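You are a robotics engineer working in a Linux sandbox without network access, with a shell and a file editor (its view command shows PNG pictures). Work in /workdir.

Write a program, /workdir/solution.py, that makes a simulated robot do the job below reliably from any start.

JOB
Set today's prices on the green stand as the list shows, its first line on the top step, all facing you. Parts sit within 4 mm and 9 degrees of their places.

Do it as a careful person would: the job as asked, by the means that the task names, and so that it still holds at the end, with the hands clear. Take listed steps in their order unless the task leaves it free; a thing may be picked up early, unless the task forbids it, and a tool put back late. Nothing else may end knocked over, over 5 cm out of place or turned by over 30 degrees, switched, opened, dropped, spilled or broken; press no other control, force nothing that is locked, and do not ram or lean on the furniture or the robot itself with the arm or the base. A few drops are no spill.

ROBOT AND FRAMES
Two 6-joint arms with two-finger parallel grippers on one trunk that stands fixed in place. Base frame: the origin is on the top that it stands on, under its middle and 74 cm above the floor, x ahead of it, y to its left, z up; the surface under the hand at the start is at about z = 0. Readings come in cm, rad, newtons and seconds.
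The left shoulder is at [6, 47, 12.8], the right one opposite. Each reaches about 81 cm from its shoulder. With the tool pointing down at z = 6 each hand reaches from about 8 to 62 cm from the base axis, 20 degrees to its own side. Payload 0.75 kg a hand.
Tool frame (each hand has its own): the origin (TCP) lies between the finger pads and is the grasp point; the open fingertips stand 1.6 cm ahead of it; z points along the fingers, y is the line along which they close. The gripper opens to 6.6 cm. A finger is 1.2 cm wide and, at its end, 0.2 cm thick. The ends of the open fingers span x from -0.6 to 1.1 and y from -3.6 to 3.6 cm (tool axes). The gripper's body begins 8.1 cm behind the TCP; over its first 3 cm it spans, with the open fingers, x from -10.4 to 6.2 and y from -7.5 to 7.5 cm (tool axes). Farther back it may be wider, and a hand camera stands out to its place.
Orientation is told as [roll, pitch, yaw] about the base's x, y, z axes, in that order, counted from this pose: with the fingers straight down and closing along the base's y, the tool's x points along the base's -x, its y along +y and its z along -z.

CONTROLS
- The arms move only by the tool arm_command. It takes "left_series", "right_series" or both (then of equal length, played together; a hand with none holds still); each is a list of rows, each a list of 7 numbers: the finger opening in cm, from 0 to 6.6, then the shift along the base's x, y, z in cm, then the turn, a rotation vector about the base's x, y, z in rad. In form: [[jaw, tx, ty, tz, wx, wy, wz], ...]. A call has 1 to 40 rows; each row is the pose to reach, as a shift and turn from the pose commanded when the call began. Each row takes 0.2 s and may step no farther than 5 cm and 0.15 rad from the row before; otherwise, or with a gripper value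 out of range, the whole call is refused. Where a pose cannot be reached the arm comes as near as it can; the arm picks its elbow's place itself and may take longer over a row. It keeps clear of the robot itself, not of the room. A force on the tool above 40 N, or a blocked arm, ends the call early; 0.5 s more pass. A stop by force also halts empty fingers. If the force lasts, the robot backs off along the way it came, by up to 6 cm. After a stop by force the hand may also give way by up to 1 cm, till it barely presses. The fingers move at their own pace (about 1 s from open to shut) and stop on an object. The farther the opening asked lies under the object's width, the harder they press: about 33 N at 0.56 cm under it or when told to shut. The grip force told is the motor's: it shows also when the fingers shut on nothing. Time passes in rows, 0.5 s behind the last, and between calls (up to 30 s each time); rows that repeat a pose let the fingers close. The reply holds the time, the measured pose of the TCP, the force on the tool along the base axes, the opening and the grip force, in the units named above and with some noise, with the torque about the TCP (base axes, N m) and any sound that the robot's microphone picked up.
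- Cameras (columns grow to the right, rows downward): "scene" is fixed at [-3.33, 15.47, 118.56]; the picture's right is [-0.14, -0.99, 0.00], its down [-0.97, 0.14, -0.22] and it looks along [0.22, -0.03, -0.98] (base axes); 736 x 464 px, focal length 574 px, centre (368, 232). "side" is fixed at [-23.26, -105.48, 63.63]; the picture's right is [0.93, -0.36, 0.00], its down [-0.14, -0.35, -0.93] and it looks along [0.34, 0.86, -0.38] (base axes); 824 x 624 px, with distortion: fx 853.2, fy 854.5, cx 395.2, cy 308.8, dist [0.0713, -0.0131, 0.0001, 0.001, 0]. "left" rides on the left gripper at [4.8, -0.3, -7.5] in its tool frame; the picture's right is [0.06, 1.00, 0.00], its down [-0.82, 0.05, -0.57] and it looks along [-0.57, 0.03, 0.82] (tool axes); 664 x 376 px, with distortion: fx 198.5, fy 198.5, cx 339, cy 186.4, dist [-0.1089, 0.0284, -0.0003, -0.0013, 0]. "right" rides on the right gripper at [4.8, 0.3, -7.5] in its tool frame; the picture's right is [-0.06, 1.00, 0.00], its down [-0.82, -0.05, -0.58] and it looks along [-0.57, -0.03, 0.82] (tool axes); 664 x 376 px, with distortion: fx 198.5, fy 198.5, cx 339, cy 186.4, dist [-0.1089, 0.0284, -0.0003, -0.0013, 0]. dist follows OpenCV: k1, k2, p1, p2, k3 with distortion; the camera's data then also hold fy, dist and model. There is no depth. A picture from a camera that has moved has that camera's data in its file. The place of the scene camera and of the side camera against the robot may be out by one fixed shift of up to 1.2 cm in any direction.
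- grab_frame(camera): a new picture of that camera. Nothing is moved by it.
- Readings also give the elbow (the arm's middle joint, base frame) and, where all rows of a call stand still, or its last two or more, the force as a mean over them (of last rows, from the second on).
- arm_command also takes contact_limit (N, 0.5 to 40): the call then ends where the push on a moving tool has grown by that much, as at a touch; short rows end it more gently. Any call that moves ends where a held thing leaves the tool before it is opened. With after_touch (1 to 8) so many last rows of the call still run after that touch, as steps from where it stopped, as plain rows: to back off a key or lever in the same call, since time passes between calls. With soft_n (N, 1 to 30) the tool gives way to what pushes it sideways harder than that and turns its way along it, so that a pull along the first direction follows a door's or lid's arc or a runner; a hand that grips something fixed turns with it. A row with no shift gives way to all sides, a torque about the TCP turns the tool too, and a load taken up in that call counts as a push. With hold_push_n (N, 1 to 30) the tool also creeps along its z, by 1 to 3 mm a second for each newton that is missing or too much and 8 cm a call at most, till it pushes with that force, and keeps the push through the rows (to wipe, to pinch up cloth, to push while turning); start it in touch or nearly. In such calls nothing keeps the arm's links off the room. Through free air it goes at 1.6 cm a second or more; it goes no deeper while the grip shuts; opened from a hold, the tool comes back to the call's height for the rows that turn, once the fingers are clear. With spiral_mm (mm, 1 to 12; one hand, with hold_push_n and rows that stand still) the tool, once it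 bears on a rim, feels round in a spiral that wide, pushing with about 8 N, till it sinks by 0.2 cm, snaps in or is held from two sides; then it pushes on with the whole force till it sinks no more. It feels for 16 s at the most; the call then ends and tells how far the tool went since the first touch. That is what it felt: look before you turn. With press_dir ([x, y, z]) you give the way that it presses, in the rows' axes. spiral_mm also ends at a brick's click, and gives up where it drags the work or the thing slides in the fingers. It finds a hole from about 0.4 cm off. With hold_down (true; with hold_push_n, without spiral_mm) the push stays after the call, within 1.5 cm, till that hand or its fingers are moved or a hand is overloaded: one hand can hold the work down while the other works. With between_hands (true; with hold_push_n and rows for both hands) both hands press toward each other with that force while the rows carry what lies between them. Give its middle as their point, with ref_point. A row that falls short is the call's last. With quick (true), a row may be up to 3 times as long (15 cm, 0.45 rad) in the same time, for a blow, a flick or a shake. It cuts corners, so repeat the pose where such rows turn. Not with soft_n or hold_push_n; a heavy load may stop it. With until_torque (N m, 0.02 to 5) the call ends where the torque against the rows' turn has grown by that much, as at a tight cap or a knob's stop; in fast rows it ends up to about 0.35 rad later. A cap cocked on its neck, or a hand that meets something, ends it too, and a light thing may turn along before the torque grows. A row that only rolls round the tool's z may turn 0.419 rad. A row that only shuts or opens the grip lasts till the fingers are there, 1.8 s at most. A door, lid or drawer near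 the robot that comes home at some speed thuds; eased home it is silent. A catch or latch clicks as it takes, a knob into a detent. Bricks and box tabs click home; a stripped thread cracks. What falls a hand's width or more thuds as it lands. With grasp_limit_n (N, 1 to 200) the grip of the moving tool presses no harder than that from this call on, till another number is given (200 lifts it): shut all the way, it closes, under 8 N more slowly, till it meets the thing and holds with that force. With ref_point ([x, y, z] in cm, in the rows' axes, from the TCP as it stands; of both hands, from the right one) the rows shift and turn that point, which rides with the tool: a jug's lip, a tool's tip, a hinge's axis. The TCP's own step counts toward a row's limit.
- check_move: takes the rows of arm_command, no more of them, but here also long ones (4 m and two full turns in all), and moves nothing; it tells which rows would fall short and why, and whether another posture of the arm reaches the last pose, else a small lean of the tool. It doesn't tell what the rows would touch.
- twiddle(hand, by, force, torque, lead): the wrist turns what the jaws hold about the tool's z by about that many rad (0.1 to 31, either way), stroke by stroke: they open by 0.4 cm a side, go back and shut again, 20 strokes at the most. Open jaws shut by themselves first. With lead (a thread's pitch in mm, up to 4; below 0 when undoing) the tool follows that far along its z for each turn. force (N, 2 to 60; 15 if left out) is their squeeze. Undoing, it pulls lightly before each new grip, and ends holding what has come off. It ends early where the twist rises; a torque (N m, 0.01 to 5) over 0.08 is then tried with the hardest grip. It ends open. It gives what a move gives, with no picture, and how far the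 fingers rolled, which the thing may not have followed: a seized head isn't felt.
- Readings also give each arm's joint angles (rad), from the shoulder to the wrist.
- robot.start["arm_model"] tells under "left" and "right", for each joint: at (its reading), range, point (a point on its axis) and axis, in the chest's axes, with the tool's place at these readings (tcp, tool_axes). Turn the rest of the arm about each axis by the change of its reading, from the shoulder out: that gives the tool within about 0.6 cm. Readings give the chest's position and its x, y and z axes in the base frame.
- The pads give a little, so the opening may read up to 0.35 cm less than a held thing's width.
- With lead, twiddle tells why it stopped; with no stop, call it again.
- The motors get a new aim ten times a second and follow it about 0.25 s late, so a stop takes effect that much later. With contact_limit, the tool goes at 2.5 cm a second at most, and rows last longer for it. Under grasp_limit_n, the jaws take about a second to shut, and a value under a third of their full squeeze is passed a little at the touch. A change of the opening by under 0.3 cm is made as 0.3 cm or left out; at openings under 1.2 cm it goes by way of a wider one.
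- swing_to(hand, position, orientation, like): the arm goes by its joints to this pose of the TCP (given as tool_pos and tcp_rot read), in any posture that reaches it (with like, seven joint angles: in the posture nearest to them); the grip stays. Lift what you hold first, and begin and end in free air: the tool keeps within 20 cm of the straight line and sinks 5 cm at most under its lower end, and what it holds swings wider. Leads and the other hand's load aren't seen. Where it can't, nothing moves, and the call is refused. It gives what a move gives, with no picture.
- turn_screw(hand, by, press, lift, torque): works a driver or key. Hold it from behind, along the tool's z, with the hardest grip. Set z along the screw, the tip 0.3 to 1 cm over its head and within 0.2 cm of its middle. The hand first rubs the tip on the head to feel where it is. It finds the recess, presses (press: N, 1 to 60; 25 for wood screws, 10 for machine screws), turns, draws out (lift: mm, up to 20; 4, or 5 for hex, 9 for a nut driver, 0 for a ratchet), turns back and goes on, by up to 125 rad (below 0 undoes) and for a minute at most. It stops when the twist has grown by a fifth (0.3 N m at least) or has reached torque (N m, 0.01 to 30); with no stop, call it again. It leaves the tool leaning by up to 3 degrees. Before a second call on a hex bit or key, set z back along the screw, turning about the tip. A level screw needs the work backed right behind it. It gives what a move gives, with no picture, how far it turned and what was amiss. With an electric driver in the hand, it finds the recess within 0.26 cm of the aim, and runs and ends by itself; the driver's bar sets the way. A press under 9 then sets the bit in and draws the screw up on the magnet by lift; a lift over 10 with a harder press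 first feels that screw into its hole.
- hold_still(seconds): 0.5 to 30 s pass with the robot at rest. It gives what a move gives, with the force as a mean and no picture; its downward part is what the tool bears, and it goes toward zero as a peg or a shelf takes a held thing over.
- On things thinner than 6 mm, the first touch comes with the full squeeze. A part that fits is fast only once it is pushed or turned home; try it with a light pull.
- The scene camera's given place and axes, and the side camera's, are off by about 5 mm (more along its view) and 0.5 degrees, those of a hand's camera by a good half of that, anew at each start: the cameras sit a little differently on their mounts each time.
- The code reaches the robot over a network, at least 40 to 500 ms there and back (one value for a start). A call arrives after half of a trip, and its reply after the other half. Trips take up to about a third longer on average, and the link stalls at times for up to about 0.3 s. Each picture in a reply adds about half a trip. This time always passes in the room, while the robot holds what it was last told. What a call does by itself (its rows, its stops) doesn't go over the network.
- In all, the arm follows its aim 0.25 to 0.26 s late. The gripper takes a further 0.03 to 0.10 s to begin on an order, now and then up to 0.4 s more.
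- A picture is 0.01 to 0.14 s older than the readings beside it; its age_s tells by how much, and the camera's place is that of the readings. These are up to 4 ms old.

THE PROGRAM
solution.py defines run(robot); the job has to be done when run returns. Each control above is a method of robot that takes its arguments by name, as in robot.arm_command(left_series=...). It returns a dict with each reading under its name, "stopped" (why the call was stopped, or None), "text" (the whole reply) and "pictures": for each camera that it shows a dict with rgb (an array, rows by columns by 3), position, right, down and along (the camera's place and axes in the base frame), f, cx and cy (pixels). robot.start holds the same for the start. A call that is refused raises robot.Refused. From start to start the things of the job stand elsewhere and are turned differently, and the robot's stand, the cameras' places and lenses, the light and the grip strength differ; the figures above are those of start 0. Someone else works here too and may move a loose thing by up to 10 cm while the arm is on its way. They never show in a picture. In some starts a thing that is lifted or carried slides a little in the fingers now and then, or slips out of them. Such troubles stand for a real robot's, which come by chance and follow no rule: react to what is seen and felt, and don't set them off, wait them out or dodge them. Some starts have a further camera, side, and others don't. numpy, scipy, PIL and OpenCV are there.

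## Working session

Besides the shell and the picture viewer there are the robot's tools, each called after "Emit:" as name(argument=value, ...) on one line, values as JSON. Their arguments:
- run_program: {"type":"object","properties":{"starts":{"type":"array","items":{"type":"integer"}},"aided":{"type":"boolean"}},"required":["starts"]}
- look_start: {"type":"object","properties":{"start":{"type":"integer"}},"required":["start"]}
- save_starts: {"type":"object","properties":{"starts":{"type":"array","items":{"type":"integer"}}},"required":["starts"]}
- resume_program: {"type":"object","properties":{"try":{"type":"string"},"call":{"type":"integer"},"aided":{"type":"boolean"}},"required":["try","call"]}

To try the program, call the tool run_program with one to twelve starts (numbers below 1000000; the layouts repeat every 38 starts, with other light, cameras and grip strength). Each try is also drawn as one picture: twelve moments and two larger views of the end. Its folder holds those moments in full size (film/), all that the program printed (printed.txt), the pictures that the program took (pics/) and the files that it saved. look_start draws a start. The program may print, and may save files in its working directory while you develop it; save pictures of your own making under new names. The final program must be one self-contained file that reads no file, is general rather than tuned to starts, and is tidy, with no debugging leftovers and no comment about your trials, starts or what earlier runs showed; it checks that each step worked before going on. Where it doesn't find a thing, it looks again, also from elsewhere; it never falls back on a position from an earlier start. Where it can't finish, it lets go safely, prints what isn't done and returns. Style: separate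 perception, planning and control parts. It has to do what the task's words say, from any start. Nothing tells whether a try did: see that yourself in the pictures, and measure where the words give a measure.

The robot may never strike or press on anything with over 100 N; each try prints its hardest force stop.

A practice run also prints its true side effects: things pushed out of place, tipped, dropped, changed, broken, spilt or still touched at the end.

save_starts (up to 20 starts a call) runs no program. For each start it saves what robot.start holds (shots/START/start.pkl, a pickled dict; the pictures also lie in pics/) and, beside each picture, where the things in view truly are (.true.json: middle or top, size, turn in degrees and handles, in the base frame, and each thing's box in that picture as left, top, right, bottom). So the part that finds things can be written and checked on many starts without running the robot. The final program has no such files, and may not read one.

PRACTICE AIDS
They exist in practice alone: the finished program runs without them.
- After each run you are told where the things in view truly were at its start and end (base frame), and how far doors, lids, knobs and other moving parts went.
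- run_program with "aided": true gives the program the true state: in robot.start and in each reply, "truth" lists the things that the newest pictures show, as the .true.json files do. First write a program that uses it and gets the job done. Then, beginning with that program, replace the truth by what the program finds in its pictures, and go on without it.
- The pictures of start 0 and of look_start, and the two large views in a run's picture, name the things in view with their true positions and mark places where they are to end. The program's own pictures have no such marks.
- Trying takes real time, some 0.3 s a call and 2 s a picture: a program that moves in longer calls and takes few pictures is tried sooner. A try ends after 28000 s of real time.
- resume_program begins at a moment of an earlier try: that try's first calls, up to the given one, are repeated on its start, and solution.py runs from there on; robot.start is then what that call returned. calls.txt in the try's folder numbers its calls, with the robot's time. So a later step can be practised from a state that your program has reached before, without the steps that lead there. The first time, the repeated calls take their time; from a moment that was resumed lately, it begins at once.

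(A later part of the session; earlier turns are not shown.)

Emit:
run_program(starts=[200,201,202,203,204,205,213,216,219,221,222,223])

```text
start 200: the program ran to its end; ended at 731 s after 600 calls; force stops 0; side effects: none; picture: runs/019_start200/film.png
truly, at the start (base frame, cm): tomato card middle [26.2, 38.5, 5.7], turned -90.0 degrees; number one tile middle [21.0, 31.5, 4.5], turned -90.0 degrees; number two tile middle [15.8, -16.5, 3.3], turned -90.0 degrees; number five tile middle [21.0, 26.5, 4.5], turned -90.0 degrees; aubergine card middle [26.2, -28.5, 5.7], turned -90.0 degrees; number one tile middle [21.0, -16.5, 4.5], turned -90.0 degrees; number four tile middle [15.8, 31.5, 3.3], turned -90.0 degrees; number zero tile middle [15.8, 26.5, 3.3], turned -90.0 degrees; carrot card middle [21.0, 38.5, 4.5], turned -90.0 degrees; number zero tile middle [15.8, -21.5, 3.3], turned -90.0 degrees; number seven tile middle [31.4, -21.5, 6.9], turned -90.0 degrees; number five tile middle [26.2, -16.5, 5.7], turned -90.0 degrees; lime card middle [21.0, -28.5, 4.5], turned -90.0 degrees; number zero tile middle [26.2, -21.5, 5.7], turned -90.0 degrees; number eight tile middle [26.2, 31.5, 5.7], turned -90.0 degrees; number zero tile middle [31.4, -16.5, 6.9], turned -90.0 degrees
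truly, at the end (base frame, cm): tomato card middle [32.0, 13.6, 10.0], turned -90.0 degrees; number one tile middle [31.8, 5.5, 10.0], turned -90.0 degrees; number two tile middle [31.8, -0.1, 10.0], turned -90.0 degrees; number five tile middle [21.4, -5.2, 5.6], turned -90.0 degrees; aubergine card middle [26.6, 13.6, 7.8], turned -90.0 degrees; number one tile middle [26.5, 5.4, 7.8], turned -90.0 degrees; number four tile middle [26.5, 0.0, 7.8], turned -90.0 degrees; number zero tile middle [21.4, 5.6, 5.6], turned -90.0 degrees; carrot card middle [21.4, 13.5, 5.6], turned -90.0 degrees; number zero tile middle [16.2, -5.3, 3.4], turned -90.0 degrees; number seven tile middle [21.4, -0.1, 5.6], turned -90.0 degrees; number five tile middle [31.8, -5.2, 10.0], turned -90.0 degrees; lime card middle [16.2, 13.6, 3.4], turned -90.0 degrees; number zero tile middle [16.2, 5.4, 3.4], turned -90.0 degrees; number eight tile middle [16.1, -0.1, 3.4], turned -90.0 degrees; number zero tile middle [26.6, -5.2, 7.8], turned -90.0 degrees
The prices are set.

start 201: the program ran to its end; ended at 798 s after 525 calls; force stops 0; side effects: none; picture: runs/019_start201/film.png
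truly, at the start (base frame, cm): tomato card middle [26.2, 33.5, 5.7], turned -90.0 degrees; number one tile middle [21.0, 26.5, 4.5], turned -90.0 degrees; number two tile middle [15.8, -21.5, 3.3], turned -90.0 degrees; number five tile middle [21.0, 21.5, 4.5], turned -90.0 degrees; aubergine card middle [26.2, -33.5, 5.7], turned -90.0 degrees; number one tile middle [21.0, -21.5, 4.5], turned -90.0 degrees; number four tile middle [15.8, 26.5, 3.3], turned -90.0 degrees; number zero tile middle [15.8, 21.5, 3.3], turned -90.0 degrees; carrot card middle [21.0, 33.5, 4.5], turned -90.0 degrees; number zero tile middle [15.8, -26.5, 3.3], turned -90.0 degrees; number seven tile middle [31.4, -26.5, 6.9], turned -90.0 degrees; number five tile middle [26.2, -21.5, 5.7], turned -90.0 degrees; lime card middle [21.0, -33.5, 4.5], turned -90.0 degrees; number zero tile middle [26.2, -26.5, 5.7], turned -90.0 degrees; number eight tile middle [26.2, 26.5, 5.7], turned -90.0 degrees; number zero tile middle [31.4, -21.5, 6.9], turned -90.0 degrees
truly, at the end (base frame, cm): tomato card middle [31.8, 8.4, 10.0], turned -90.0 degrees; number one tile middle [31.8, 0.5, 10.0], turned -90.0 degrees; number two tile middle [31.9, -5.1, 10.0], turned -90.0 degrees; number five tile middle [21.5, -10.3, 5.6], turned -90.0 degrees; aubergine card middle [26.6, 8.5, 7.8], turned -90.0 degrees; number one tile middle [26.6, 0.4, 7.8], turned -90.0 degrees; number four tile middle [26.5, -5.2, 7.8], turned -90.0 degrees; number zero tile middle [21.4, 0.5, 5.6], turned -90.0 degrees; carrot card middle [21.4, 8.5, 5.6], turned -90.0 degrees; number zero tile middle [16.2, -10.2, 3.4], turned -90.0 degrees; number seven tile middle [21.3, -5.2, 5.6], turned -90.0 degrees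; number five tile middle [31.8, -10.3, 10.0], turned -90.0 degrees; lime card middle [16.2, 8.5, 3.4], turned -90.0 degrees; number zero tile middle [16.1, 0.4, 3.4], turned -90.0 degrees; number eight tile middle [16.3, -5.0, 3.4], turned -90.0 degrees; number zero tile middle [26.6, -10.3, 7.8], turned -90.0 degrees
The prices are set.

start 202: the program ran to its end; ended at 772 s after 494 calls; force stops 0; side effects: none; picture: runs/019_start202/film.png
truly, at the start (base frame, cm): tomato card middle [26.2, 38.5, 5.7], turned -90.0 degrees; number one tile middle [21.0, 31.5, 4.5], turned -90.0 degrees; number two tile middle [15.8, -16.5, 3.3], turned -90.0 degrees; number five tile middle [21.0, 26.5, 4.5], turned -90.0 degrees; aubergine card middle [26.2, -28.5, 5.7], turned -90.0 degrees; number one tile middle [21.0, -16.5, 4.5], turned -90.0 degrees; number four tile middle [15.8, 31.5, 3.3], turned -90.0 degrees; number zero tile middle [15.8, 26.5, 3.3], turned -90.0 degrees; carrot card middle [21.0, 38.5, 4.5], turned -90.0 degrees; number zero tile middle [15.8, -21.5, 3.3], turned -90.0 degrees; number seven tile middle [31.4, -21.5, 6.9], turned -90.0 degrees; number five tile middle [26.2, -16.5, 5.7], turned -90.0 degrees; lime card middle [21.0, -28.5, 4.5], turned -90.0 degrees; number zero tile middle [26.2, -21.5, 5.7], turned -90.0 degrees; number eight tile middle [26.2, 31.5, 5.7], turned -90.0 degrees; number zero tile middle [31.4, -16.5, 6.9], turned -90.0 degrees
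truly, at the end (base frame, cm): tomato card middle [31.8, 13.6, 10.0], turned -90.0 degrees; number one tile middle [21.2, 33.3, 4.6], turned -144.0 degrees; number two tile middle [31.8, 0.0, 10.0], turned -90.0 degrees; number five tile middle [21.4, -5.2, 5.6], turned -90.0 degrees; aubergine card middle [26.6, 13.5, 7.8], turned -90.0 degrees; number one tile middle [26.5, 5.5, 7.8], turned -90.0 degrees; number four tile middle [26.5, -0.1, 7.8], turned -90.0 degrees; number zero tile middle [21.4, 5.5, 5.6], turned -90.0 degrees; carrot card middle [21.4, 13.5, 5.6], turned -90.0 degrees; number zero tile middle [16.2, -5.3, 3.4], turned -90.0 degrees; number seven tile middle [21.3, -0.2, 5.6], turned -90.0 degrees; number five tile middle [31.8, -5.3, 10.0], turned -90.0 degrees; lime card middle [16.2, 13.4, 3.4], turned -90.0 degrees; number zero tile middle [16.2, 5.5, 3.4], turned -90.0 degrees; number eight tile middle [16.2, 0.0, 3.4], turned -90.0 degrees; number zero tile middle [26.6, -5.4, 7.8], turned -90.0 degrees
A step failed: the left arm was stopped: stopped in row 7 (left hand): the held thing left the tool; the commanded pose is now the measured one.
A step failed: the lost piece is not seen standing where the fingers could take it.
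Not done: slot 2 of step 4 of the green stand is empty.

start 203: the program ran to its end; ended at 741 s after 528 calls; force stops 0; side effects: none; picture: runs/019_start203/film.png
truly, at the start (base frame, cm): tomato card middle [26.2, 38.5, 5.7], turned -90.0 degrees; number one tile middle [21.0, 31.5, 4.5], turned -90.0 degrees; number two tile middle [15.8, -16.5, 3.3], turned -90.0 degrees; number five tile middle [21.0, 26.5, 4.5], turned -90.0 degrees; aubergine card middle [26.2, -28.5, 5.7], turned -90.0 degrees; number one tile middle [21.0, -16.5, 4.5], turned -90.0 degrees; number four tile middle [15.8, 31.5, 3.3], turned -90.0 degrees; number zero tile middle [15.8, 26.5, 3.3], turned -90.0 degrees; carrot card middle [21.0, 38.5, 4.5], turned -90.0 degrees; number zero tile middle [15.8, -21.5, 3.3], turned -90.0 degrees; number seven tile middle [31.4, -21.5, 6.9], turned -90.0 degrees; number five tile middle [26.2, -16.5, 5.7], turned -90.0 degrees; lime card middle [21.0, -28.5, 4.5], turned -90.0 degrees; number zero tile middle [26.2, -21.5, 5.7], turned -90.0 degrees; number eight tile middle [26.2, 31.5, 5.7], turned -90.0 degrees; number zero tile middle [31.4, -16.5, 6.9], turned -90.0 degrees
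truly, at the end (base frame, cm): tomato card middle [31.8, 13.6, 10.0], turned -90.0 degrees; number one tile middle [31.8, 5.5, 10.0], turned -90.0 degrees; number two tile middle [31.8, -0.1, 10.0], turned -90.0 degrees; number five tile middle [21.5, -5.3, 5.6], turned -90.0 degrees; aubergine card middle [26.6, 13.4, 7.8], turned -90.0 degrees; number one tile middle [26.6, 5.4, 7.8], turned -90.0 degrees; number four tile middle [26.6, -0.1, 7.8], turned -90.0 degrees; number zero tile middle [21.4, 5.4, 5.6], turned -90.0 degrees; carrot card middle [21.4, 13.5, 5.6], turned -90.0 degrees; number zero tile middle [16.2, -5.3, 3.4], turned -90.0 degrees; number seven tile middle [21.4, 0.0, 5.6], turned -90.0 degrees; number five tile middle [31.7, -5.4, 10.0], turned -90.0 degrees; lime card middle [16.2, 13.5, 3.4], turned -90.0 degrees; number zero tile middle [16.2, 5.5, 3.4], turned -90.0 degrees; number eight tile middle [16.2, -0.1, 3.4], turned -90.0 degrees; number zero tile middle [26.6, -5.4, 7.8], turned -90.0 degrees
The prices are set.

start 204: the program ran to its end; ended at 780 s after 560 calls; force stops 0; side effects: none; picture: runs/019_start204/film.png
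truly, at the start (base frame, cm): tomato card middle [26.2, 38.5, 5.7], turned -90.0 degrees; number one tile middle [21.0, 31.5, 4.5], turned -90.0 degrees; number two tile middle [15.8, -16.5, 3.3], turned -90.0 degrees; number five tile middle [21.0, 26.5, 4.5], turned -90.0 degrees; aubergine card middle [26.2, -28.5, 5.7], turned -90.0 degrees; number one tile middle [21.0, -16.5, 4.5], turned -90.0 degrees; number four tile middle [15.8, 31.5, 3.3], turned -90.0 degrees; number zero tile middle [15.8, 26.5, 3.3], turned -90.0 degrees; carrot card middle [21.0, 38.5, 4.5], turned -90.0 degrees; number zero tile middle [15.8, -21.5, 3.3], turned -90.0 degrees; number seven tile middle [31.4, -21.5, 6.9], turned -90.0 degrees; number five tile middle [26.2, -16.5, 5.7], turned -90.0 degrees; lime card middle [21.0, -28.5, 4.5], turned -90.0 degrees; number zero tile middle [26.2, -21.5, 5.7], turned -90.0 degrees; number eight tile middle [26.2, 31.5, 5.7], turned -90.0 degrees; number zero tile middle [31.4, -16.5, 6.9], turned -90.0 degrees
truly, at the end (base frame, cm): tomato card middle [31.7, 13.5, 10.0], turned -90.0 degrees; number one tile middle [31.6, 5.6, 10.0], turned -90.0 degrees; number two tile middle [31.7, -0.1, 10.0], turned -90.0 degrees; number five tile middle [21.4, -5.3, 5.6], turned -90.0 degrees; aubergine card middle [26.4, 13.5, 7.8], turned -90.0 degrees; number one tile middle [26.6, 5.5, 7.8], turned -90.0 degrees; number four tile middle [26.6, 0.0, 7.8], turned -90.0 degrees; number zero tile middle [21.4, 5.5, 5.6], turned -90.0 degrees; carrot card middle [21.4, 13.6, 5.6], turned -90.0 degrees; number zero tile middle [16.2, -5.4, 3.4], turned -90.0 degrees; number seven tile middle [21.4, -0.2, 5.6], turned -90.0 degrees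; number five tile middle [31.8, -5.4, 10.0], turned -90.0 degrees; lime card middle [16.2, 13.5, 3.4], turned -90.0 degrees; number zero tile middle [16.0, 5.5, 3.4], turned -90.0 degrees; number eight tile middle [16.2, -0.1, 3.4], turned -90.0 degrees; number zero tile middle [26.5, -5.3, 7.8], turned -90.0 degrees
The prices are set.

start 205: the program ran to its end; ended at 681 s after 522 calls; force stops 0; side effects: none; picture: runs/019_start205/film.png
truly, at the start (base frame, cm): tomato card middle [26.2, 38.5, 5.7], turned -90.0 degrees; number one tile middle [21.0, 31.5, 4.5], turned -90.0 degrees; number two tile middle [15.8, -16.5, 3.3], turned -90.0 degrees; number five tile middle [21.0, 26.5, 4.5], turned -90.0 degrees; aubergine card middle [26.2, -28.5, 5.7], turned -90.0 degrees; number one tile middle [21.0, -16.5, 4.5], turned -90.0 degrees; number four tile middle [15.8, 31.5, 3.3], turned -90.0 degrees; number zero tile middle [15.8, 26.5, 3.3], turned -90.0 degrees; carrot card middle [21.0, 38.5, 4.5], turned -90.0 degrees; number zero tile middle [15.8, -21.5, 3.3], turned -90.0 degrees; number seven tile middle [31.4, -21.5, 6.9], turned -90.0 degrees; number five tile middle [26.2, -16.5, 5.7], turned -90.0 degrees; lime card middle [21.0, -28.5, 4.5], turned -90.0 degrees; number zero tile middle [26.2, -21.5, 5.7], turned -90.0 degrees; number eight tile middle [26.2, 31.5, 5.7], turned -90.0 degrees; number zero tile middle [31.4, -16.5, 6.9], turned -90.0 degrees
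truly, at the end (base frame, cm): tomato card middle [31.7, 13.5, 10.0], turned -90.0 degrees; number one tile middle [31.7, 5.6, 10.0], turned -90.0 degrees; number two tile middle [31.8, -0.1, 10.0], turned -90.0 degrees; number five tile middle [21.4, -5.3, 5.6], turned -90.0 degrees; aubergine card middle [26.6, 13.6, 7.8], turned -90.0 degrees; number one tile middle [26.5, 5.6, 7.8], turned -90.0 degrees; number four tile middle [26.6, 0.0, 7.8], turned -90.0 degrees; number zero tile middle [21.4, 5.6, 5.6], turned -90.0 degrees; carrot card middle [21.4, 13.6, 5.6], turned -90.0 degrees; number zero tile middle [16.2, -5.3, 3.4], turned -90.0 degrees; number seven tile middle [21.3, -0.1, 5.6], turned -90.0 degrees; number five tile middle [31.8, -5.3, 10.0], turned -90.0 degrees; lime card middle [16.2, 13.4, 3.4], turned -90.0 degrees; number zero tile middle [16.1, 5.4, 3.4], turned -90.0 degrees; number eight tile middle [16.2, -0.1, 3.4], turned -90.0 degrees; number zero tile middle [26.6, -5.4, 7.8], turned -90.0 degrees
The prices are set.

start 213: the program ran to its end; ended at 694 s after 526 calls; force stops 0; side effects: none; picture: runs/019_start213/film.png
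truly, at the start (base frame, cm): tomato card middle [26.2, 43.5, 5.7], turned -90.0 degrees; number one tile middle [21.0, 36.5, 4.5], turned -90.0 degrees; number two tile middle [15.8, -11.5, 3.3], turned -90.0 degrees; number five tile middle [21.0, 31.5, 4.5], turned -90.0 degrees; aubergine card middle [26.2, -23.5, 5.7], turned -90.0 degrees; number one tile middle [21.0, -11.5, 4.5], turned -90.0 degrees; number four tile middle [15.8, 36.5, 3.3], turned -90.0 degrees; number zero tile middle [15.8, 31.5, 3.3], turned -90.0 degrees; carrot card middle [21.0, 43.5, 4.5], turned -90.0 degrees; number zero tile middle [15.8, -16.5, 3.3], turned -90.0 degrees; number seven tile middle [31.4, -16.5, 6.9], turned -90.0 degrees; number five tile middle [26.2, -11.5, 5.7], turned -90.0 degrees; lime card middle [21.0, -23.5, 4.5], turned -90.0 degrees; number zero tile middle [26.2, -16.5, 5.7], turned -90.0 degrees; number eight tile middle [26.2, 36.5, 5.7], turned -90.0 degrees; number zero tile middle [31.4, -11.5, 6.9], turned -90.0 degrees
truly, at the end (base frame, cm): tomato card middle [31.8, 18.6, 10.0], turned -90.0 degrees; number one tile middle [31.9, 10.5, 10.0], turned -90.0 degrees; number two tile middle [31.8, 4.9, 10.0], turned -90.0 degrees; number five tile middle [31.7, -0.3, 10.0], turned -90.0 degrees; aubergine card middle [26.6, 18.5, 7.8], turned -90.0 degrees; number one tile middle [26.6, 10.5, 7.8], turned -90.0 degrees; number four tile middle [26.5, 5.0, 7.8], turned -90.0 degrees; number zero tile middle [21.3, 10.5, 5.6], turned -90.0 degrees; carrot card middle [21.4, 18.4, 5.6], turned -90.0 degrees; number zero tile middle [16.2, -0.3, 3.4], turned -90.0 degrees; number seven tile middle [21.4, 4.8, 5.6], turned -90.0 degrees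; number five tile middle [21.4, -0.2, 5.6], turned -90.0 degrees; lime card middle [16.2, 18.5, 3.4], turned -90.0 degrees; number zero tile middle [16.2, 10.5, 3.4], turned -90.0 degrees; number eight tile middle [16.3, 4.8, 3.4], turned -90.0 degrees; number zero tile middle [26.6, -0.3, 7.8], turned -90.0 degrees
The prices are set.

start 216: the program ran to its end; ended at 763 s after 515 calls; force stops 0; side effects: none; picture: runs/019_start216/film.png
truly, at the start (base frame, cm): tomato card middle [26.2, 33.5, 5.7], turned -90.0 degrees; number one tile middle [21.0, 26.5, 4.5], turned -90.0 degrees; number two tile middle [15.8, -21.5, 3.3], turned -90.0 degrees; number five tile middle [21.0, 21.5, 4.5], turned -90.0 degrees; aubergine card middle [26.2, -33.5, 5.7], turned -90.0 degrees; number one tile middle [21.0, -21.5, 4.5], turned -90.0 degrees; number four tile middle [15.8, 26.5, 3.3], turned -90.0 degrees; number zero tile middle [15.8, 21.5, 3.3], turned -90.0 degrees; carrot card middle [21.0, 33.5, 4.5], turned -90.0 degrees; number zero tile middle [15.8, -26.5, 3.3], turned -90.0 degrees; number seven tile middle [31.4, -26.5, 6.9], turned -90.0 degrees; number five tile middle [26.2, -21.5, 5.7], turned -90.0 degrees; lime card middle [21.0, -33.5, 4.5], turned -90.0 degrees; number zero tile middle [26.2, -26.5, 5.7], turned -90.0 degrees; number eight tile middle [26.2, 26.5, 5.7], turned -90.0 degrees; number zero tile middle [31.4, -21.5, 6.9], turned -90.0 degrees
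truly, at the end (base frame, cm): tomato card middle [31.8, 8.6, 10.0], turned -90.0 degrees; number one tile middle [31.8, 0.5, 10.0], turned -90.0 degrees; number two tile middle [31.8, -5.1, 10.0], turned -90.0 degrees; number five tile middle [21.4, -10.3, 5.6], turned -90.0 degrees; aubergine card middle [26.5, 8.5, 7.8], turned -90.0 degrees; number one tile middle [26.5, 0.5, 7.8], turned -90.0 degrees; number four tile middle [26.6, -5.0, 7.8], turned -90.0 degrees; number zero tile middle [21.4, 0.5, 5.6], turned -90.0 degrees; carrot card middle [21.4, 8.6, 5.6], turned -90.0 degrees; number zero tile middle [16.1, -10.4, 3.4], turned -90.0 degrees; number seven tile middle [21.4, -5.1, 5.6], turned -90.0 degrees; number five tile middle [31.8, -10.3, 10.0], turned -90.0 degrees; lime card middle [16.2, 8.5, 3.4], turned -90.0 degrees; number zero tile middle [16.2, 0.5, 3.4], turned -90.0 degrees; number eight tile middle [16.2, -5.1, 3.4], turned -90.0 degrees; number zero tile middle [26.6, -10.3, 7.8], turned -91.0 degrees
The prices are set.

start 219: the program ran to its end; ended at 825 s after 522 calls; force stops 0; side effects: none; picture: runs/019_start219/film.png
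truly, at the start (base frame, cm): tomato card middle [26.2, 43.5, 5.7], turned -90.0 degrees; number one tile middle [21.0, 36.5, 4.5], turned -90.0 degrees; number two tile middle [15.8, -11.5, 3.3], turned -90.0 degrees; number five tile middle [21.0, 31.5, 4.5], turned -90.0 degrees; aubergine card middle [26.2, -23.5, 5.7], turned -90.0 degrees; number one tile middle [21.0, -11.5, 4.5], turned -90.0 degrees; number four tile middle [15.8, 36.5, 3.3], turned -90.0 degrees; number zero tile middle [15.8, 31.5, 3.3], turned -90.0 degrees; carrot card middle [21.0, 43.5, 4.5], turned -90.0 degrees; number zero tile middle [15.8, -16.5, 3.3], turned -90.0 degrees; number seven tile middle [31.4, -16.5, 6.9], turned -90.0 degrees; number five tile middle [26.2, -11.5, 5.7], turned -90.0 degrees; lime card middle [21.0, -23.5, 4.5], turned -90.0 degrees; number zero tile middle [26.2, -16.5, 5.7], turned -90.0 degrees; number eight tile middle [26.2, 36.5, 5.7], turned -90.0 degrees; number zero tile middle [31.4, -11.5, 6.9], turned -90.0 degrees
truly, at the end (base frame, cm): tomato card middle [31.8, 18.5, 10.0], turned -90.0 degrees; number one tile middle [31.8, 10.4, 10.0], turned -90.0 degrees; number two tile middle [31.8, 5.0, 10.0], turned -90.0 degrees; number five tile middle [21.6, -0.2, 5.6], turned -90.0 degrees; aubergine card middle [26.6, 18.4, 7.8], turned -90.0 degrees; number one tile middle [26.6, 10.5, 7.8], turned -90.0 degrees; number four tile middle [26.6, 5.0, 7.8], turned -90.0 degrees; number zero tile middle [21.4, 10.5, 5.6], turned -90.0 degrees; carrot card middle [21.4, 18.4, 5.6], turned -90.0 degrees; number zero tile middle [16.2, -0.2, 3.4], turned -90.0 degrees; number seven tile middle [21.3, 4.8, 5.6], turned -90.0 degrees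; number five tile middle [31.7, -0.4, 10.0], turned -90.0 degrees; lime card middle [16.2, 18.6, 3.4], turned -90.0 degrees; number zero tile middle [16.3, 10.4, 3.4], turned -90.0 degrees; number eight tile middle [16.3, 4.9, 3.4], turned -90.0 degrees; number zero tile middle [26.5, -0.3, 7.8], turned -90.0 degrees
The prices are set.

start 221: the program ran to its end; ended at 709 s after 523 calls; force stops 0; side effects: none; picture: runs/019_start221/film.png
truly, at the start (base frame, cm): tomato card middle [26.2, 28.5, 5.7], turned -90.0 degrees; number one tile middle [21.0, 21.5, 4.5], turned -90.0 degrees; number two tile middle [15.8, -26.5, 3.3], turned -90.0 degrees; number five tile middle [21.0, 16.5, 4.5], turned -90.0 degrees; aubergine card middle [26.2, -38.5, 5.7], turned -90.0 degrees; number one tile middle [21.0, -26.5, 4.5], turned -90.0 degrees; number four tile middle [15.8, 21.5, 3.3], turned -90.0 degrees; number zero tile middle [15.8, 16.5, 3.3], turned -90.0 degrees; carrot card middle [21.0, 28.5, 4.5], turned -90.0 degrees; number zero tile middle [15.8, -31.5, 3.3], turned -90.0 degrees; number seven tile middle [31.4, -31.5, 6.9], turned -90.0 degrees; number five tile middle [26.2, -26.5, 5.7], turned -90.0 degrees; lime card middle [21.0, -38.5, 4.5], turned -90.0 degrees; number zero tile middle [26.2, -31.5, 5.7], turned -90.0 degrees; number eight tile middle [26.2, 21.5, 5.7], turned -90.0 degrees; number zero tile middle [31.4, -26.5, 6.9], turned -90.0 degrees
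truly, at the end (base frame, cm): tomato card middle [31.8, 3.6, 10.0], turned -90.0 degrees; number one tile middle [26.7, -4.4, 7.8], turned -90.0 degrees; number two tile middle [31.8, -10.0, 10.0], turned -90.0 degrees; number five tile middle [21.4, -15.2, 5.6], turned -90.0 degrees; aubergine card middle [26.6, 3.4, 7.8], turned -90.0 degrees; number one tile middle [31.7, -4.5, 10.0], turned -90.0 degrees; number four tile middle [26.6, -10.1, 7.8], turned -90.0 degrees; number zero tile middle [16.1, -4.4, 3.4], turned -90.0 degrees; carrot card middle [21.4, 3.5, 5.6], turned -90.0 degrees; number zero tile middle [16.2, -15.4, 3.4], turned -90.0 degrees; number seven tile middle [21.4, -10.2, 5.6], turned -90.0 degrees; number five tile middle [31.9, -15.4, 10.0], turned -90.0 degrees; lime card middle [16.2, 3.5, 3.4], turned -90.0 degrees; number zero tile middle [26.6, -15.4, 7.8], turned -90.0 degrees; number eight tile middle [16.3, -10.1, 3.4], turned -90.0 degrees; number zero tile middle [21.4, -4.5, 5.6], turned -90.0 degrees
The prices are set.

start 222: the program ran to its end; ended at 836 s after 509 calls; force stops 0; side effects: none; picture: runs/019_start222/film.png
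truly, at the start (base frame, cm): tomato card middle [26.2, 38.5, 5.7], turned -90.0 degrees; number one tile middle [21.0, 31.5, 4.5], turned -90.0 degrees; number two tile middle [15.8, -16.5, 3.3], turned -90.0 degrees; number five tile middle [21.0, 26.5, 4.5], turned -90.0 degrees; aubergine card middle [26.2, -28.5, 5.7], turned -90.0 degrees; number one tile middle [21.0, -16.5, 4.5], turned -90.0 degrees; number four tile middle [15.8, 31.5, 3.3], turned -90.0 degrees; number zero tile middle [15.8, 26.5, 3.3], turned -90.0 degrees; carrot card middle [21.0, 38.5, 4.5], turned -90.0 degrees; number zero tile middle [15.8, -21.5, 3.3], turned -90.0 degrees; number seven tile middle [31.4, -21.5, 6.9], turned -90.0 degrees; number five tile middle [26.2, -16.5, 5.7], turned -90.0 degrees; lime card middle [21.0, -28.5, 4.5], turned -90.0 degrees; number zero tile middle [26.2, -21.5, 5.7], turned -90.0 degrees; number eight tile middle [26.2, 31.5, 5.7], turned -90.0 degrees; number zero tile middle [31.4, -16.5, 6.9], turned -90.0 degrees
truly, at the end (base frame, cm): tomato card middle [31.8, 13.6, 10.0], turned -90.0 degrees; number one tile middle [31.8, 5.5, 10.0], turned -90.0 degrees; number two tile middle [31.8, -0.2, 10.0], turned -90.0 degrees; number five tile middle [21.3, -5.2, 5.6], turned -90.0 degrees; aubergine card middle [26.6, 13.6, 7.8], turned -90.0 degrees; number one tile middle [26.5, 5.4, 7.8], turned -90.0 degrees; number four tile middle [26.5, -0.1, 7.8], turned -90.0 degrees; number zero tile middle [21.4, 5.6, 5.6], turned -90.0 degrees; carrot card middle [21.2, 13.5, 5.6], turned -90.0 degrees; number zero tile middle [16.2, -5.3, 3.4], turned -90.0 degrees; number seven tile middle [21.4, -0.1, 5.6], turned -90.0 degrees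; number five tile middle [31.8, -5.3, 10.0], turned -90.0 degrees; lime card middle [16.2, 13.5, 3.4], turned -90.0 degrees; number zero tile middle [16.2, 5.5, 3.4], turned -90.0 degrees; number eight tile middle [16.2, 0.0, 3.4], turned -90.0 degrees; number zero tile middle [26.6, -5.3, 7.8], turned -90.0 degrees
The prices are set.

start 223: the program ran to its end; ended at 808 s after 514 calls; force stops 0; side effects: none; picture: runs/019_start223/film.png
truly, at the start (base frame, cm): tomato card middle [26.2, 38.5, 5.7], turned -90.0 degrees; number one tile middle [21.0, 31.5, 4.5], turned -90.0 degrees; number two tile middle [15.8, -16.5, 3.3], turned -90.0 degrees; number five tile middle [21.0, 26.5, 4.5], turned -90.0 degrees; aubergine card middle [26.2, -28.5, 5.7], turned -90.0 degrees; number one tile middle [21.0, -16.5, 4.5], turned -90.0 degrees; number four tile middle [15.8, 31.5, 3.3], turned -90.0 degrees; number zero tile middle [15.8, 26.5, 3.3], turned -90.0 degrees; carrot card middle [21.0, 38.5, 4.5], turned -90.0 degrees; number zero tile middle [15.8, -21.5, 3.3], turned -90.0 degrees; number seven tile middle [31.4, -21.5, 6.9], turned -90.0 degrees; number five tile middle [26.2, -16.5, 5.7], turned -90.0 degrees; lime card middle [21.0, -28.5, 4.5], turned -90.0 degrees; number zero tile middle [26.2, -21.5, 5.7], turned -90.0 degrees; number eight tile middle [26.2, 31.5, 5.7], turned -90.0 degrees; number zero tile middle [31.4, -16.5, 6.9], turned -90.0 degrees
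truly, at the end (base frame, cm): tomato card middle [31.8, 13.6, 10.0], turned -90.0 degrees; number one tile middle [31.7, 5.4, 10.0], turned -90.0 degrees; number two tile middle [31.8, -0.1, 10.0], turned -90.0 degrees; number five tile middle [21.6, -5.2, 5.6], turned -90.0 degrees; aubergine card middle [26.6, 13.5, 7.8], turned -90.0 degrees; number one tile middle [26.5, 5.4, 7.8], turned -90.0 degrees; number four tile middle [26.6, 0.0, 7.8], turned -90.0 degrees; number zero tile middle [21.4, 5.5, 5.6], turned -90.0 degrees; carrot card middle [21.4, 13.5, 5.6], turned -90.0 degrees; number zero tile middle [16.3, -5.4, 3.4], turned -90.0 degrees; number seven tile middle [21.4, -0.2, 5.6], turned -90.0 degrees; number five tile middle [31.9, -5.3, 10.0], turned -90.0 degrees; lime card middle [16.1, 13.4, 3.4], turned -90.0 degrees; number zero tile middle [16.2, 5.5, 3.4], turned -90.0 degrees; number eight tile middle [16.2, -0.1, 3.4], turned -90.0 degrees; number zero tile middle [26.6, -5.4, 7.8], turned -90.0 degrees
The prices are set.
```

View /workdir/runs/019_start202/film.png

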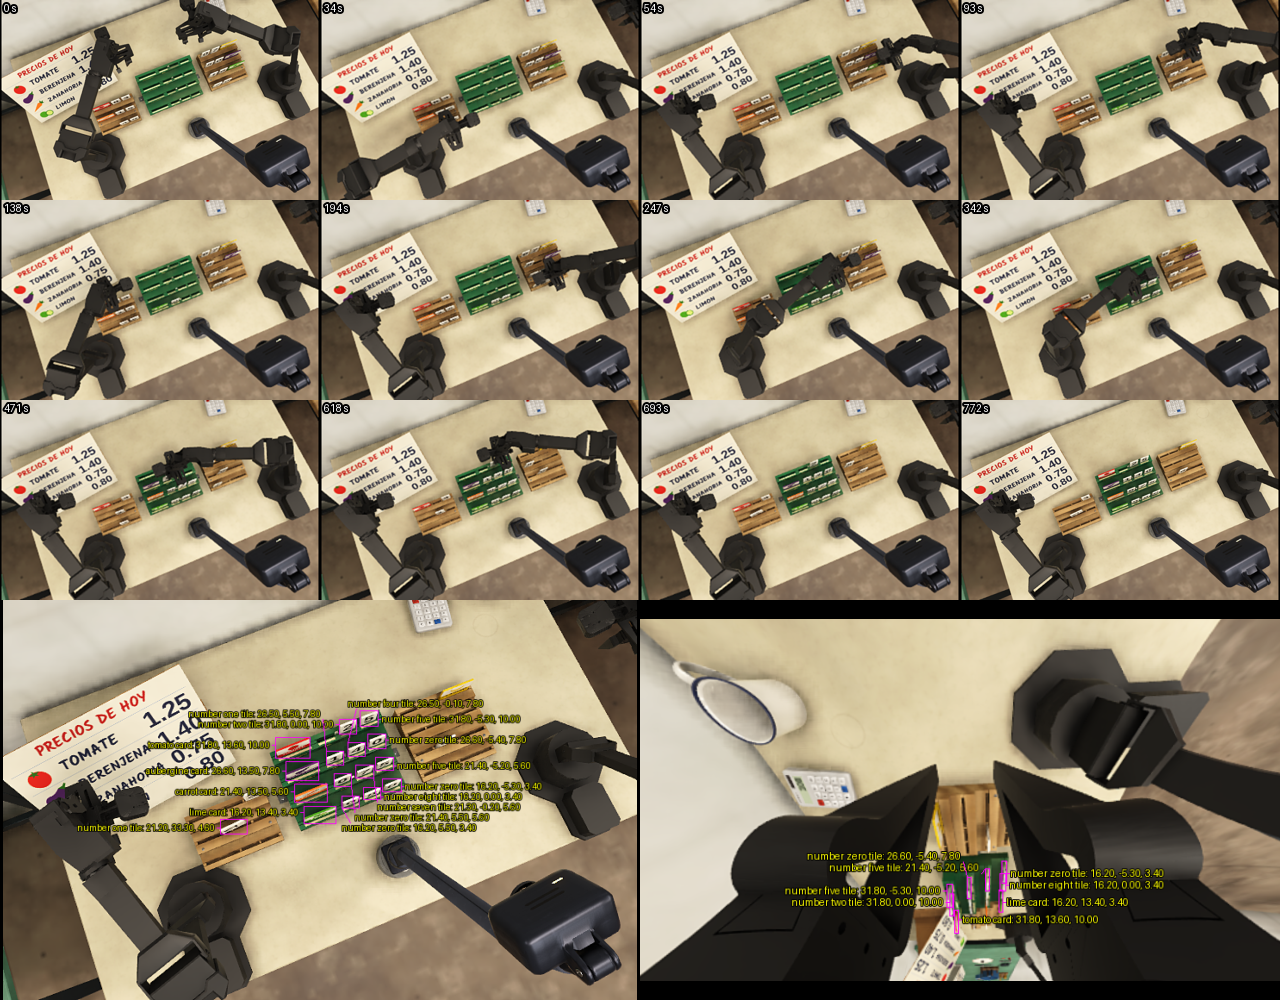

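View /workdir/runs/019_start223/film.png

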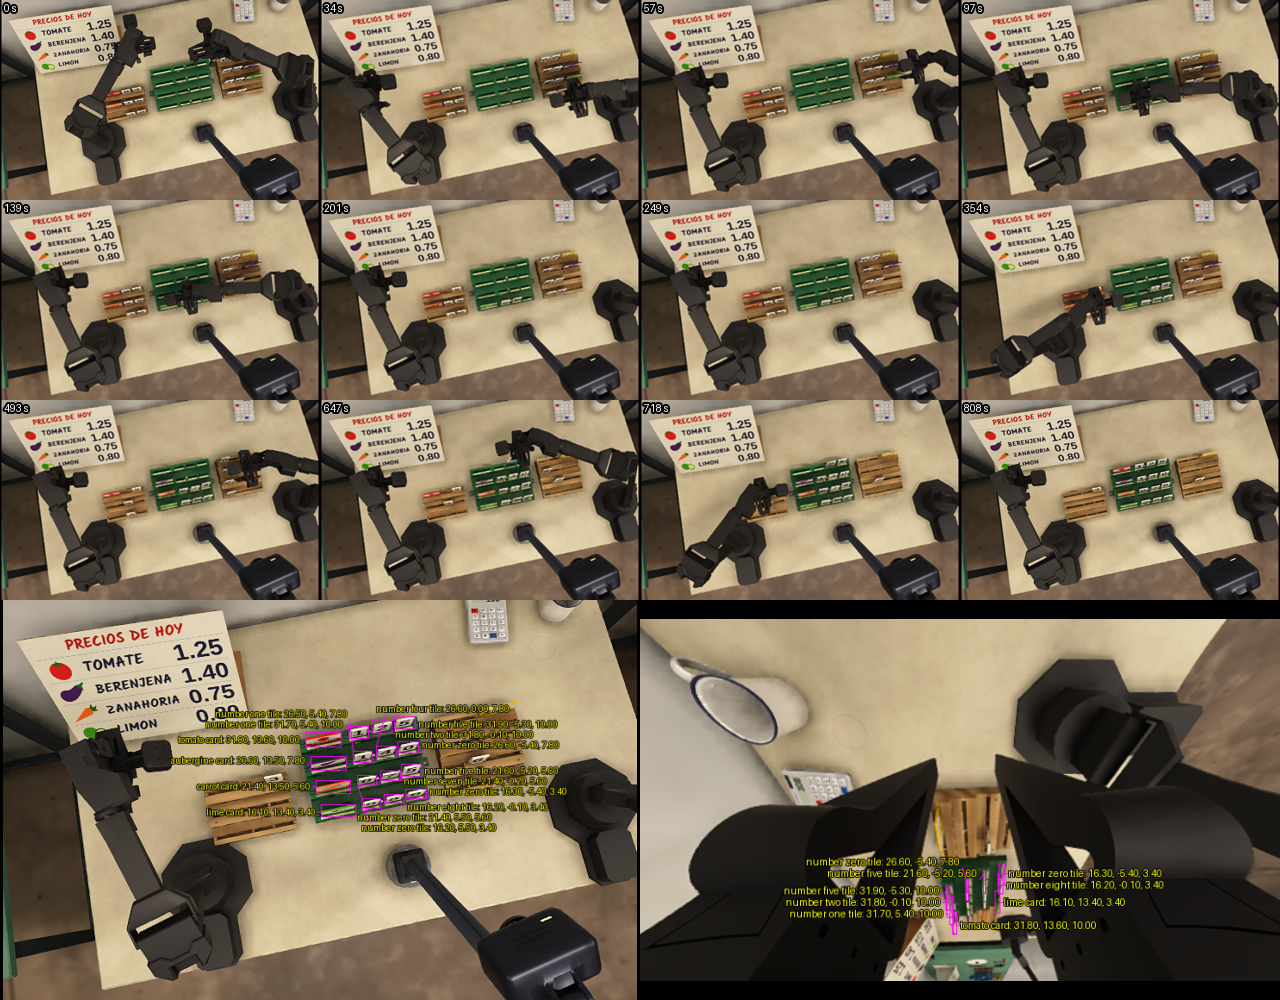

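```bash
cd /workdir; ls runs/019_start202 runs/019_start202/film; grep -n -i "left the tool" runs/019_start202/calls.txt | head; head -5 runs/019_start202/calls.txt | cut -c1-300; ls runs/019_start202/pics | wc -l; cat src/h_hand.py
```

```text
runs/019_start202:
calls.txt
film
film.png
pics
printed.txt
solution.py

runs/019_start202/film:
00_0s.png
01_34s.png
02_54s.png
03_93s.png
04_138s.png
05_194s.png
06_247s.png
07_342s.png
08_471s.png
09_618s.png
10_693s.png
11_772s.png
1 4.3 s arm_command
2 8.7 s arm_command
3 8.9 s grab_frame
4 14.2 s arm_command
5 14.5 s grab_frame
438

# =============================================================================
# Control: one hand, steered by its camera
# =============================================================================

GRASP_TOLERANCE = np.array([0.15, 0.3, 0.25, 0.035, 0.025, 0.025])
ENTRY_TOLERANCE = np.array([0.07, 0.07, 0.2, 0.025, 0.025, 0.025])
SEARCH_PATTERN = ((0, 0), (0, 0), (0, 0.2), (0, -0.2), (0.18, 0), (-0.18, 0), (0, 0.4), (0, -0.4))
ROUND_VIEWS = ((0, 0.5, 11, 0.0), (8, 0.5, 9, 0.0), (5, -1, 9, 0.25), (-4, 1.5, 11, 0.0))


class Hand:
    """An arm with its camera. Its poses are true ones: the readings, corrected by what was seen."""

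    def __init__(self, robot, side):
        self.robot, self.side = robot, side
        self.arm = Arm(robot, side)
        self.stated_mount = self.mount = None
        self.errors, self.sight = [], None
        self.piece = self.hold = self.slide = None

    def picture(self):
        return View(self.robot.grab_frame(camera=self.side)["pictures"][self.side])

    def calibrate(self):
        """Find where the camera sits against the fingertips, which alone stay dark as the hand leans."""
        brightest = 0
        for lean, enough in ((0.0, 0.97), (-0.4, 0.97), (0.3, 0.85), (0.6, 0.7)):
            self.arm.travel([rest_pose(self.side, lean)])
            view = self.picture()
            view.rgb = brightest = np.maximum(view.rgb, brightest)
            self.stated_mount = inverse(self.arm.reading) @ view.pose
            fit = fit_model(view, FingerOutline(self.arm.opening), inverse(self.stated_mount), np.zeros(3),
                            [0.4, 0.4, 0.4, 0.005, 0.005, 0.005], 20)
            dev("calib", side=self.side, share=fit.share, off=difference(self.stated_mount @ fit.placed, np.eye(4)))  # DEV
            if fit.share > enough:
                self.mount = inverse(fit.placed)
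                return
        raise Trouble(f"the {self.side} camera does not show its fingers clearly")

    def error_near(self, tool):
        """The reading's error as last seen near this pose, and how near that was."""
        if not self.errors:
            return np.zeros(6), np.inf
        apart = [np.linalg.norm(difference(tool, seen) * [1, 1, 1, 20, 20, 20]) for seen, _ in self.errors]
        best = np.argmin(apart + 0.02 * np.arange(len(apart), 0, -1))
        return self.errors[best][1], apart[best]

    def tool(self):
        return displaced(self.arm.reading, self.error_near(self.arm.reading)[0])

    def travel(self, waypoints, pace=3.0):
        self.arm.travel([displaced(goal, -self.error_near(goal)[0]) for goal in waypoints], pace)

    def hover(self, goal, fixtures):
        """Go to a pose, or over it, with the fingers above all that stands on the way."""
        here = self.tool()
        height = skyline(fixtures, here[:3, 3], goal[:3, 3], 6.0) + 2 + CLEARANCE
        self.travel([raised(tool, max(height - tool[2, 3], 0)) for tool in (here, goal)], 4.5)

    def park(self):
        here = self.tool()
        if np.linalg.norm(difference(rest_pose(self.side), here)) > 5:
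            self.travel([raised(here, max(20 - here[2, 3], 0)), rest_pose(self.side)], 4.5)

    def hide_fingers(self, view):
        view.hidden[:] = 0
        for sign, hull in itertools.product((-1, 1), FINGER_HULLS):
            opening = max(self.arm.opening, PIECE_THICKNESS)
            view.hide(transform(inverse(self.mount), finger_points(hull, opening, sign)), 2)

    def look(self, fixture):
        """Take a picture and find the tool's pose against a fixture, and a held piece's in the tool."""
        if self.sight and self.sight[0] is self.arm.reading and self.sight[1] is fixture:
            return self.sight[2:]
        model = fixture.model()
        for wide in (False, True):
            view = self.picture()
            self.hide_fingers(view)
            if self.piece:
                view.hide(transform(inverse(self.mount) @ self.hold, self.piece.corners()), 3)
            reading = view.pose @ inverse(self.stated_mount)
            error, apart = self.error_near(reading)
            expected = displaced(reading, error)
            span = 56 if wide or apart > 25 else 24 if apart > 4 else 8
            fit = fit_model(view, model, inverse(expected @ self.mount) @ fixture.pose,
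                            transform(inverse(fixture.pose), expected[:3, 3]),
                            np.array([1, 1, 1, 0.06, 0.06, 0.06]) * span / 24, span)
            tool = fixture.pose @ inverse(self.mount @ fit.placed)
            dev("look", side=self.side, name=fixture.name, model=model, fit=fit, tool=tool, jump=difference(tool, expected), error=difference(tool, reading), mount=self.mount, opening=self.arm.opening, span=span)  # DEV
            if fit.count >= 26 + span / 2 and fit.share >= 0.34 + span / 500:
                break
        else:
            raise Trouble(f"the {self.side} camera does not find the {fixture.name}")
        self.errors.append((reading, difference(tool, reading)))
        view.pose = tool @ self.mount
        self.hide_fingers(view)
        if self.piece:
            self.watch_piece(view, fixture)
        self.sight = (self.arm.reading, fixture, tool, view)
        return tool, view

    def look_round(self, point, lean, fixture, fixtures):
        """Views of a point near a fixture from above, from the front, from the side and from behind."""
        views = []
        for ahead, across, along, extra_lean in ROUND_VIEWS:
            axes = working_axes(self.side, lean + extra_lean)
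            with attempt():
                self.hover(pose(point - [ahead, 0, 0] - axes @ [across, 0, along], axes), fixtures)
                views.append(self.look(fixture)[1])
        return views

    def holds(self):
        return abs(self.arm.opening - PIECE_THICKNESS + 0.1) < 0.25

    def watch_piece(self, view, fixture):
        """Follow the held piece as it slides in the fingers."""
        if not self.holds():
            raise Trouble(f"the piece has left the {self.side} hand")
        foot = foot_in_sight(view, self.slide, fixture)  # DEV
        corners = self.slide.observe(view, foot_in_sight(view, self.slide, fixture))
        self.hold = self.mount @ self.slide.placed()
        dev("held", corners=corners, foot=foot, step=self.slide.step.copy(), at=view.pose @ self.slide.placed())  # DEV

    def error(self, fixture, goal):
        """Look how far the tool, or the foot of the piece that it holds, is from a pose."""
        tool, _ = self.look(fixture)
        dev("steer", error=difference(goal, tool @ self.hold if self.piece else tool), at=tool @ self.hold if self.piece else tool, held=bool(self.piece))  # DEV
        return difference(goal, tool @ self.hold if self.piece else tool)

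    def nudge(self, step, tolerance, **options):
        self.arm.nudge(np.array(step, float), self.hold[:3, 3] if self.piece else np.zeros(3), tolerance, **options)

    def steer(self, fixture, goal, tolerance, tries):
        """Bring the tool, or the foot of the piece that it holds, to a pose."""
        for count in range(tries):
            error = self.error(fixture, goal)
            if np.all(np.abs(error) < tolerance * (1 + 0.15 * count)):
                return
            self.nudge(error, tolerance)
        raise Trouble(f"the {self.side} hand does not get to its place at the {fixture.name}")

    def reaches(self, goal):
        """Whether the tool can get to a pose and a little farther toward the arm's own base."""
        spare = 0.5 * unit((self.arm.chain.shoulder - goal[:3, 3]) * [1, 1, 0])
        return self.arm.reaches(difference(pose(spare) @ goal, self.tool()))

    def pick(self, slot, lean, fixtures):
        """Take the piece that is at a slot, with about this lean against it."""
        standing = slot.seat() @ slot.offset
        cocked = -OUTWARD[self.side] * turn_vector(slot.offset[:3, :3])[0]
        lean = np.clip(lean + cocked, *LEAN_RANGE) - cocked
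        grasps = [standing @ grasp_pose(self.side, slot.piece, lean, inward) for inward in (0, 0.5, 1.0, 1.4)]
        self.arm.jaw = AJAR
        self.hover(grasps[0], fixtures)
        self.look(slot.fixture)
        grasp = next(filter(self.reaches, grasps[:-1]), grasps[-1])
        dev("grasp", inward=float(np.linalg.norm(grasp[:3, 3] - grasps[0][:3, 3])))  # DEV
        self.steer(slot.fixture, raised(grasp, 3.4), 2 * GRASP_TOLERANCE, 6)
        self.steer(slot.fixture, grasp, GRASP_TOLERANCE, 7)
        self.arm.grip(0.0, 4)
        dev("gripped", opening=self.arm.opening)  # DEV
        if not self.holds():
            slot.note(None)
            raise Trouble(f"the fingers did not close on the piece in {slot}")
        tool, view = self.look(slot.fixture)
        self.piece, self.hold = slot.piece, pinched(inverse(tool) @ standing)
        slot.note(None)
        pinch = transform(inverse(self.hold), PADS)[1]
        self.slide = Slide(self.piece, inverse(self.mount) @ self.hold, OUTWARD[self.side], pinch)
        self.slide.observe(view, False, SLOT_END_PLAY / 2)
        self.nudge([0, 0, slot.depth + 1, 0, 0, 0], GRASP_TOLERANCE)

    def place(self, slot, fixtures):
        """Carry the held piece to a slot, seat it there, let go and see that it stays."""
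        seat, here = slot.seat(), self.tool() @ self.hold
        height = carrying_height(fixtures, self.piece, here[:3, 3], seat[:3, 3])
        self.travel([raised(foot, height - foot[2, 3]) @ inverse(self.hold) for foot in (here, seat)])
        tolerance = ENTRY_TOLERANCE * [1, 1, 1, 1, 1, TILE_WIDTH / self.piece.width]
        self.steer(slot.fixture, raised(seat, height - seat[2, 3]), np.array([0.6, 0.4, 2, 0.05, 0.06, 0.06]), 5)
        self.steer(slot.fixture, raised(seat, slot.depth + 1.6), 4 * tolerance, 6)
        if not any(self.enter(slot, offset, tolerance) for offset in SEARCH_PATTERN):
            raise Trouble(f"the piece does not go into {slot}")
        slot.note(self.piece)
        try:
            self.let_go()
            seated = stands_in(self.look(slot.fixture)[1], slot, OUTWARD[self.side])
        except Trouble:
            seated = False
        dev("seated", ok=seated)  # DEV
        if not seated:
            slot.note(None)
            raise Trouble(f"the piece is not seen to sit in {slot}")

    def let_go(self):
        """Open the fingers and lift them clear."""
        self.arm.grip(AJAR)
        self.piece = None
        self.nudge([0, 0, 3.5, 0, 0, 0], GRASP_TOLERANCE, pace=1.0)

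    def enter(self, slot, offset, tolerance):
        """Lower the piece into a slot by small, light steps. Where it is blocked, lift it and give False."""
        goal, blocked, aim = slot.seat() @ pose([*offset, 0]), 0, np.inf
        for count in range(16):
            error = self.error(slot.fixture, goal)
            over = -error[2] - slot.depth
            dev("force", force=self.arm.force, over=over, aim=aim)  # DEV
            if error[2] > -0.3:
                return True
            blocked += aim < 0 and over > aim + 0.3
            if blocked > 2:
                if over < -0.8:
                    return True
                break
            lined_up = np.all(np.delete(np.abs(error) < tolerance * (1.4 + 0.08 * count), 2))
            if over < -0.45:
                aim = -slot.depth - 0.2 * blocked
            elif lined_up and over < 0.55:
                aim = over - 0.55 - 0.15 * blocked
            else:
                aim = min(max(0.45 * over, 0.2), over + 0.15)
            error[2] = aim - over
            self.nudge(error, tolerance, pace=0.4, free=aim > 0.1)
        self.nudge([0, 0, 0.6 - over, 0, 0, 0], tolerance, free=False)
        return False
```

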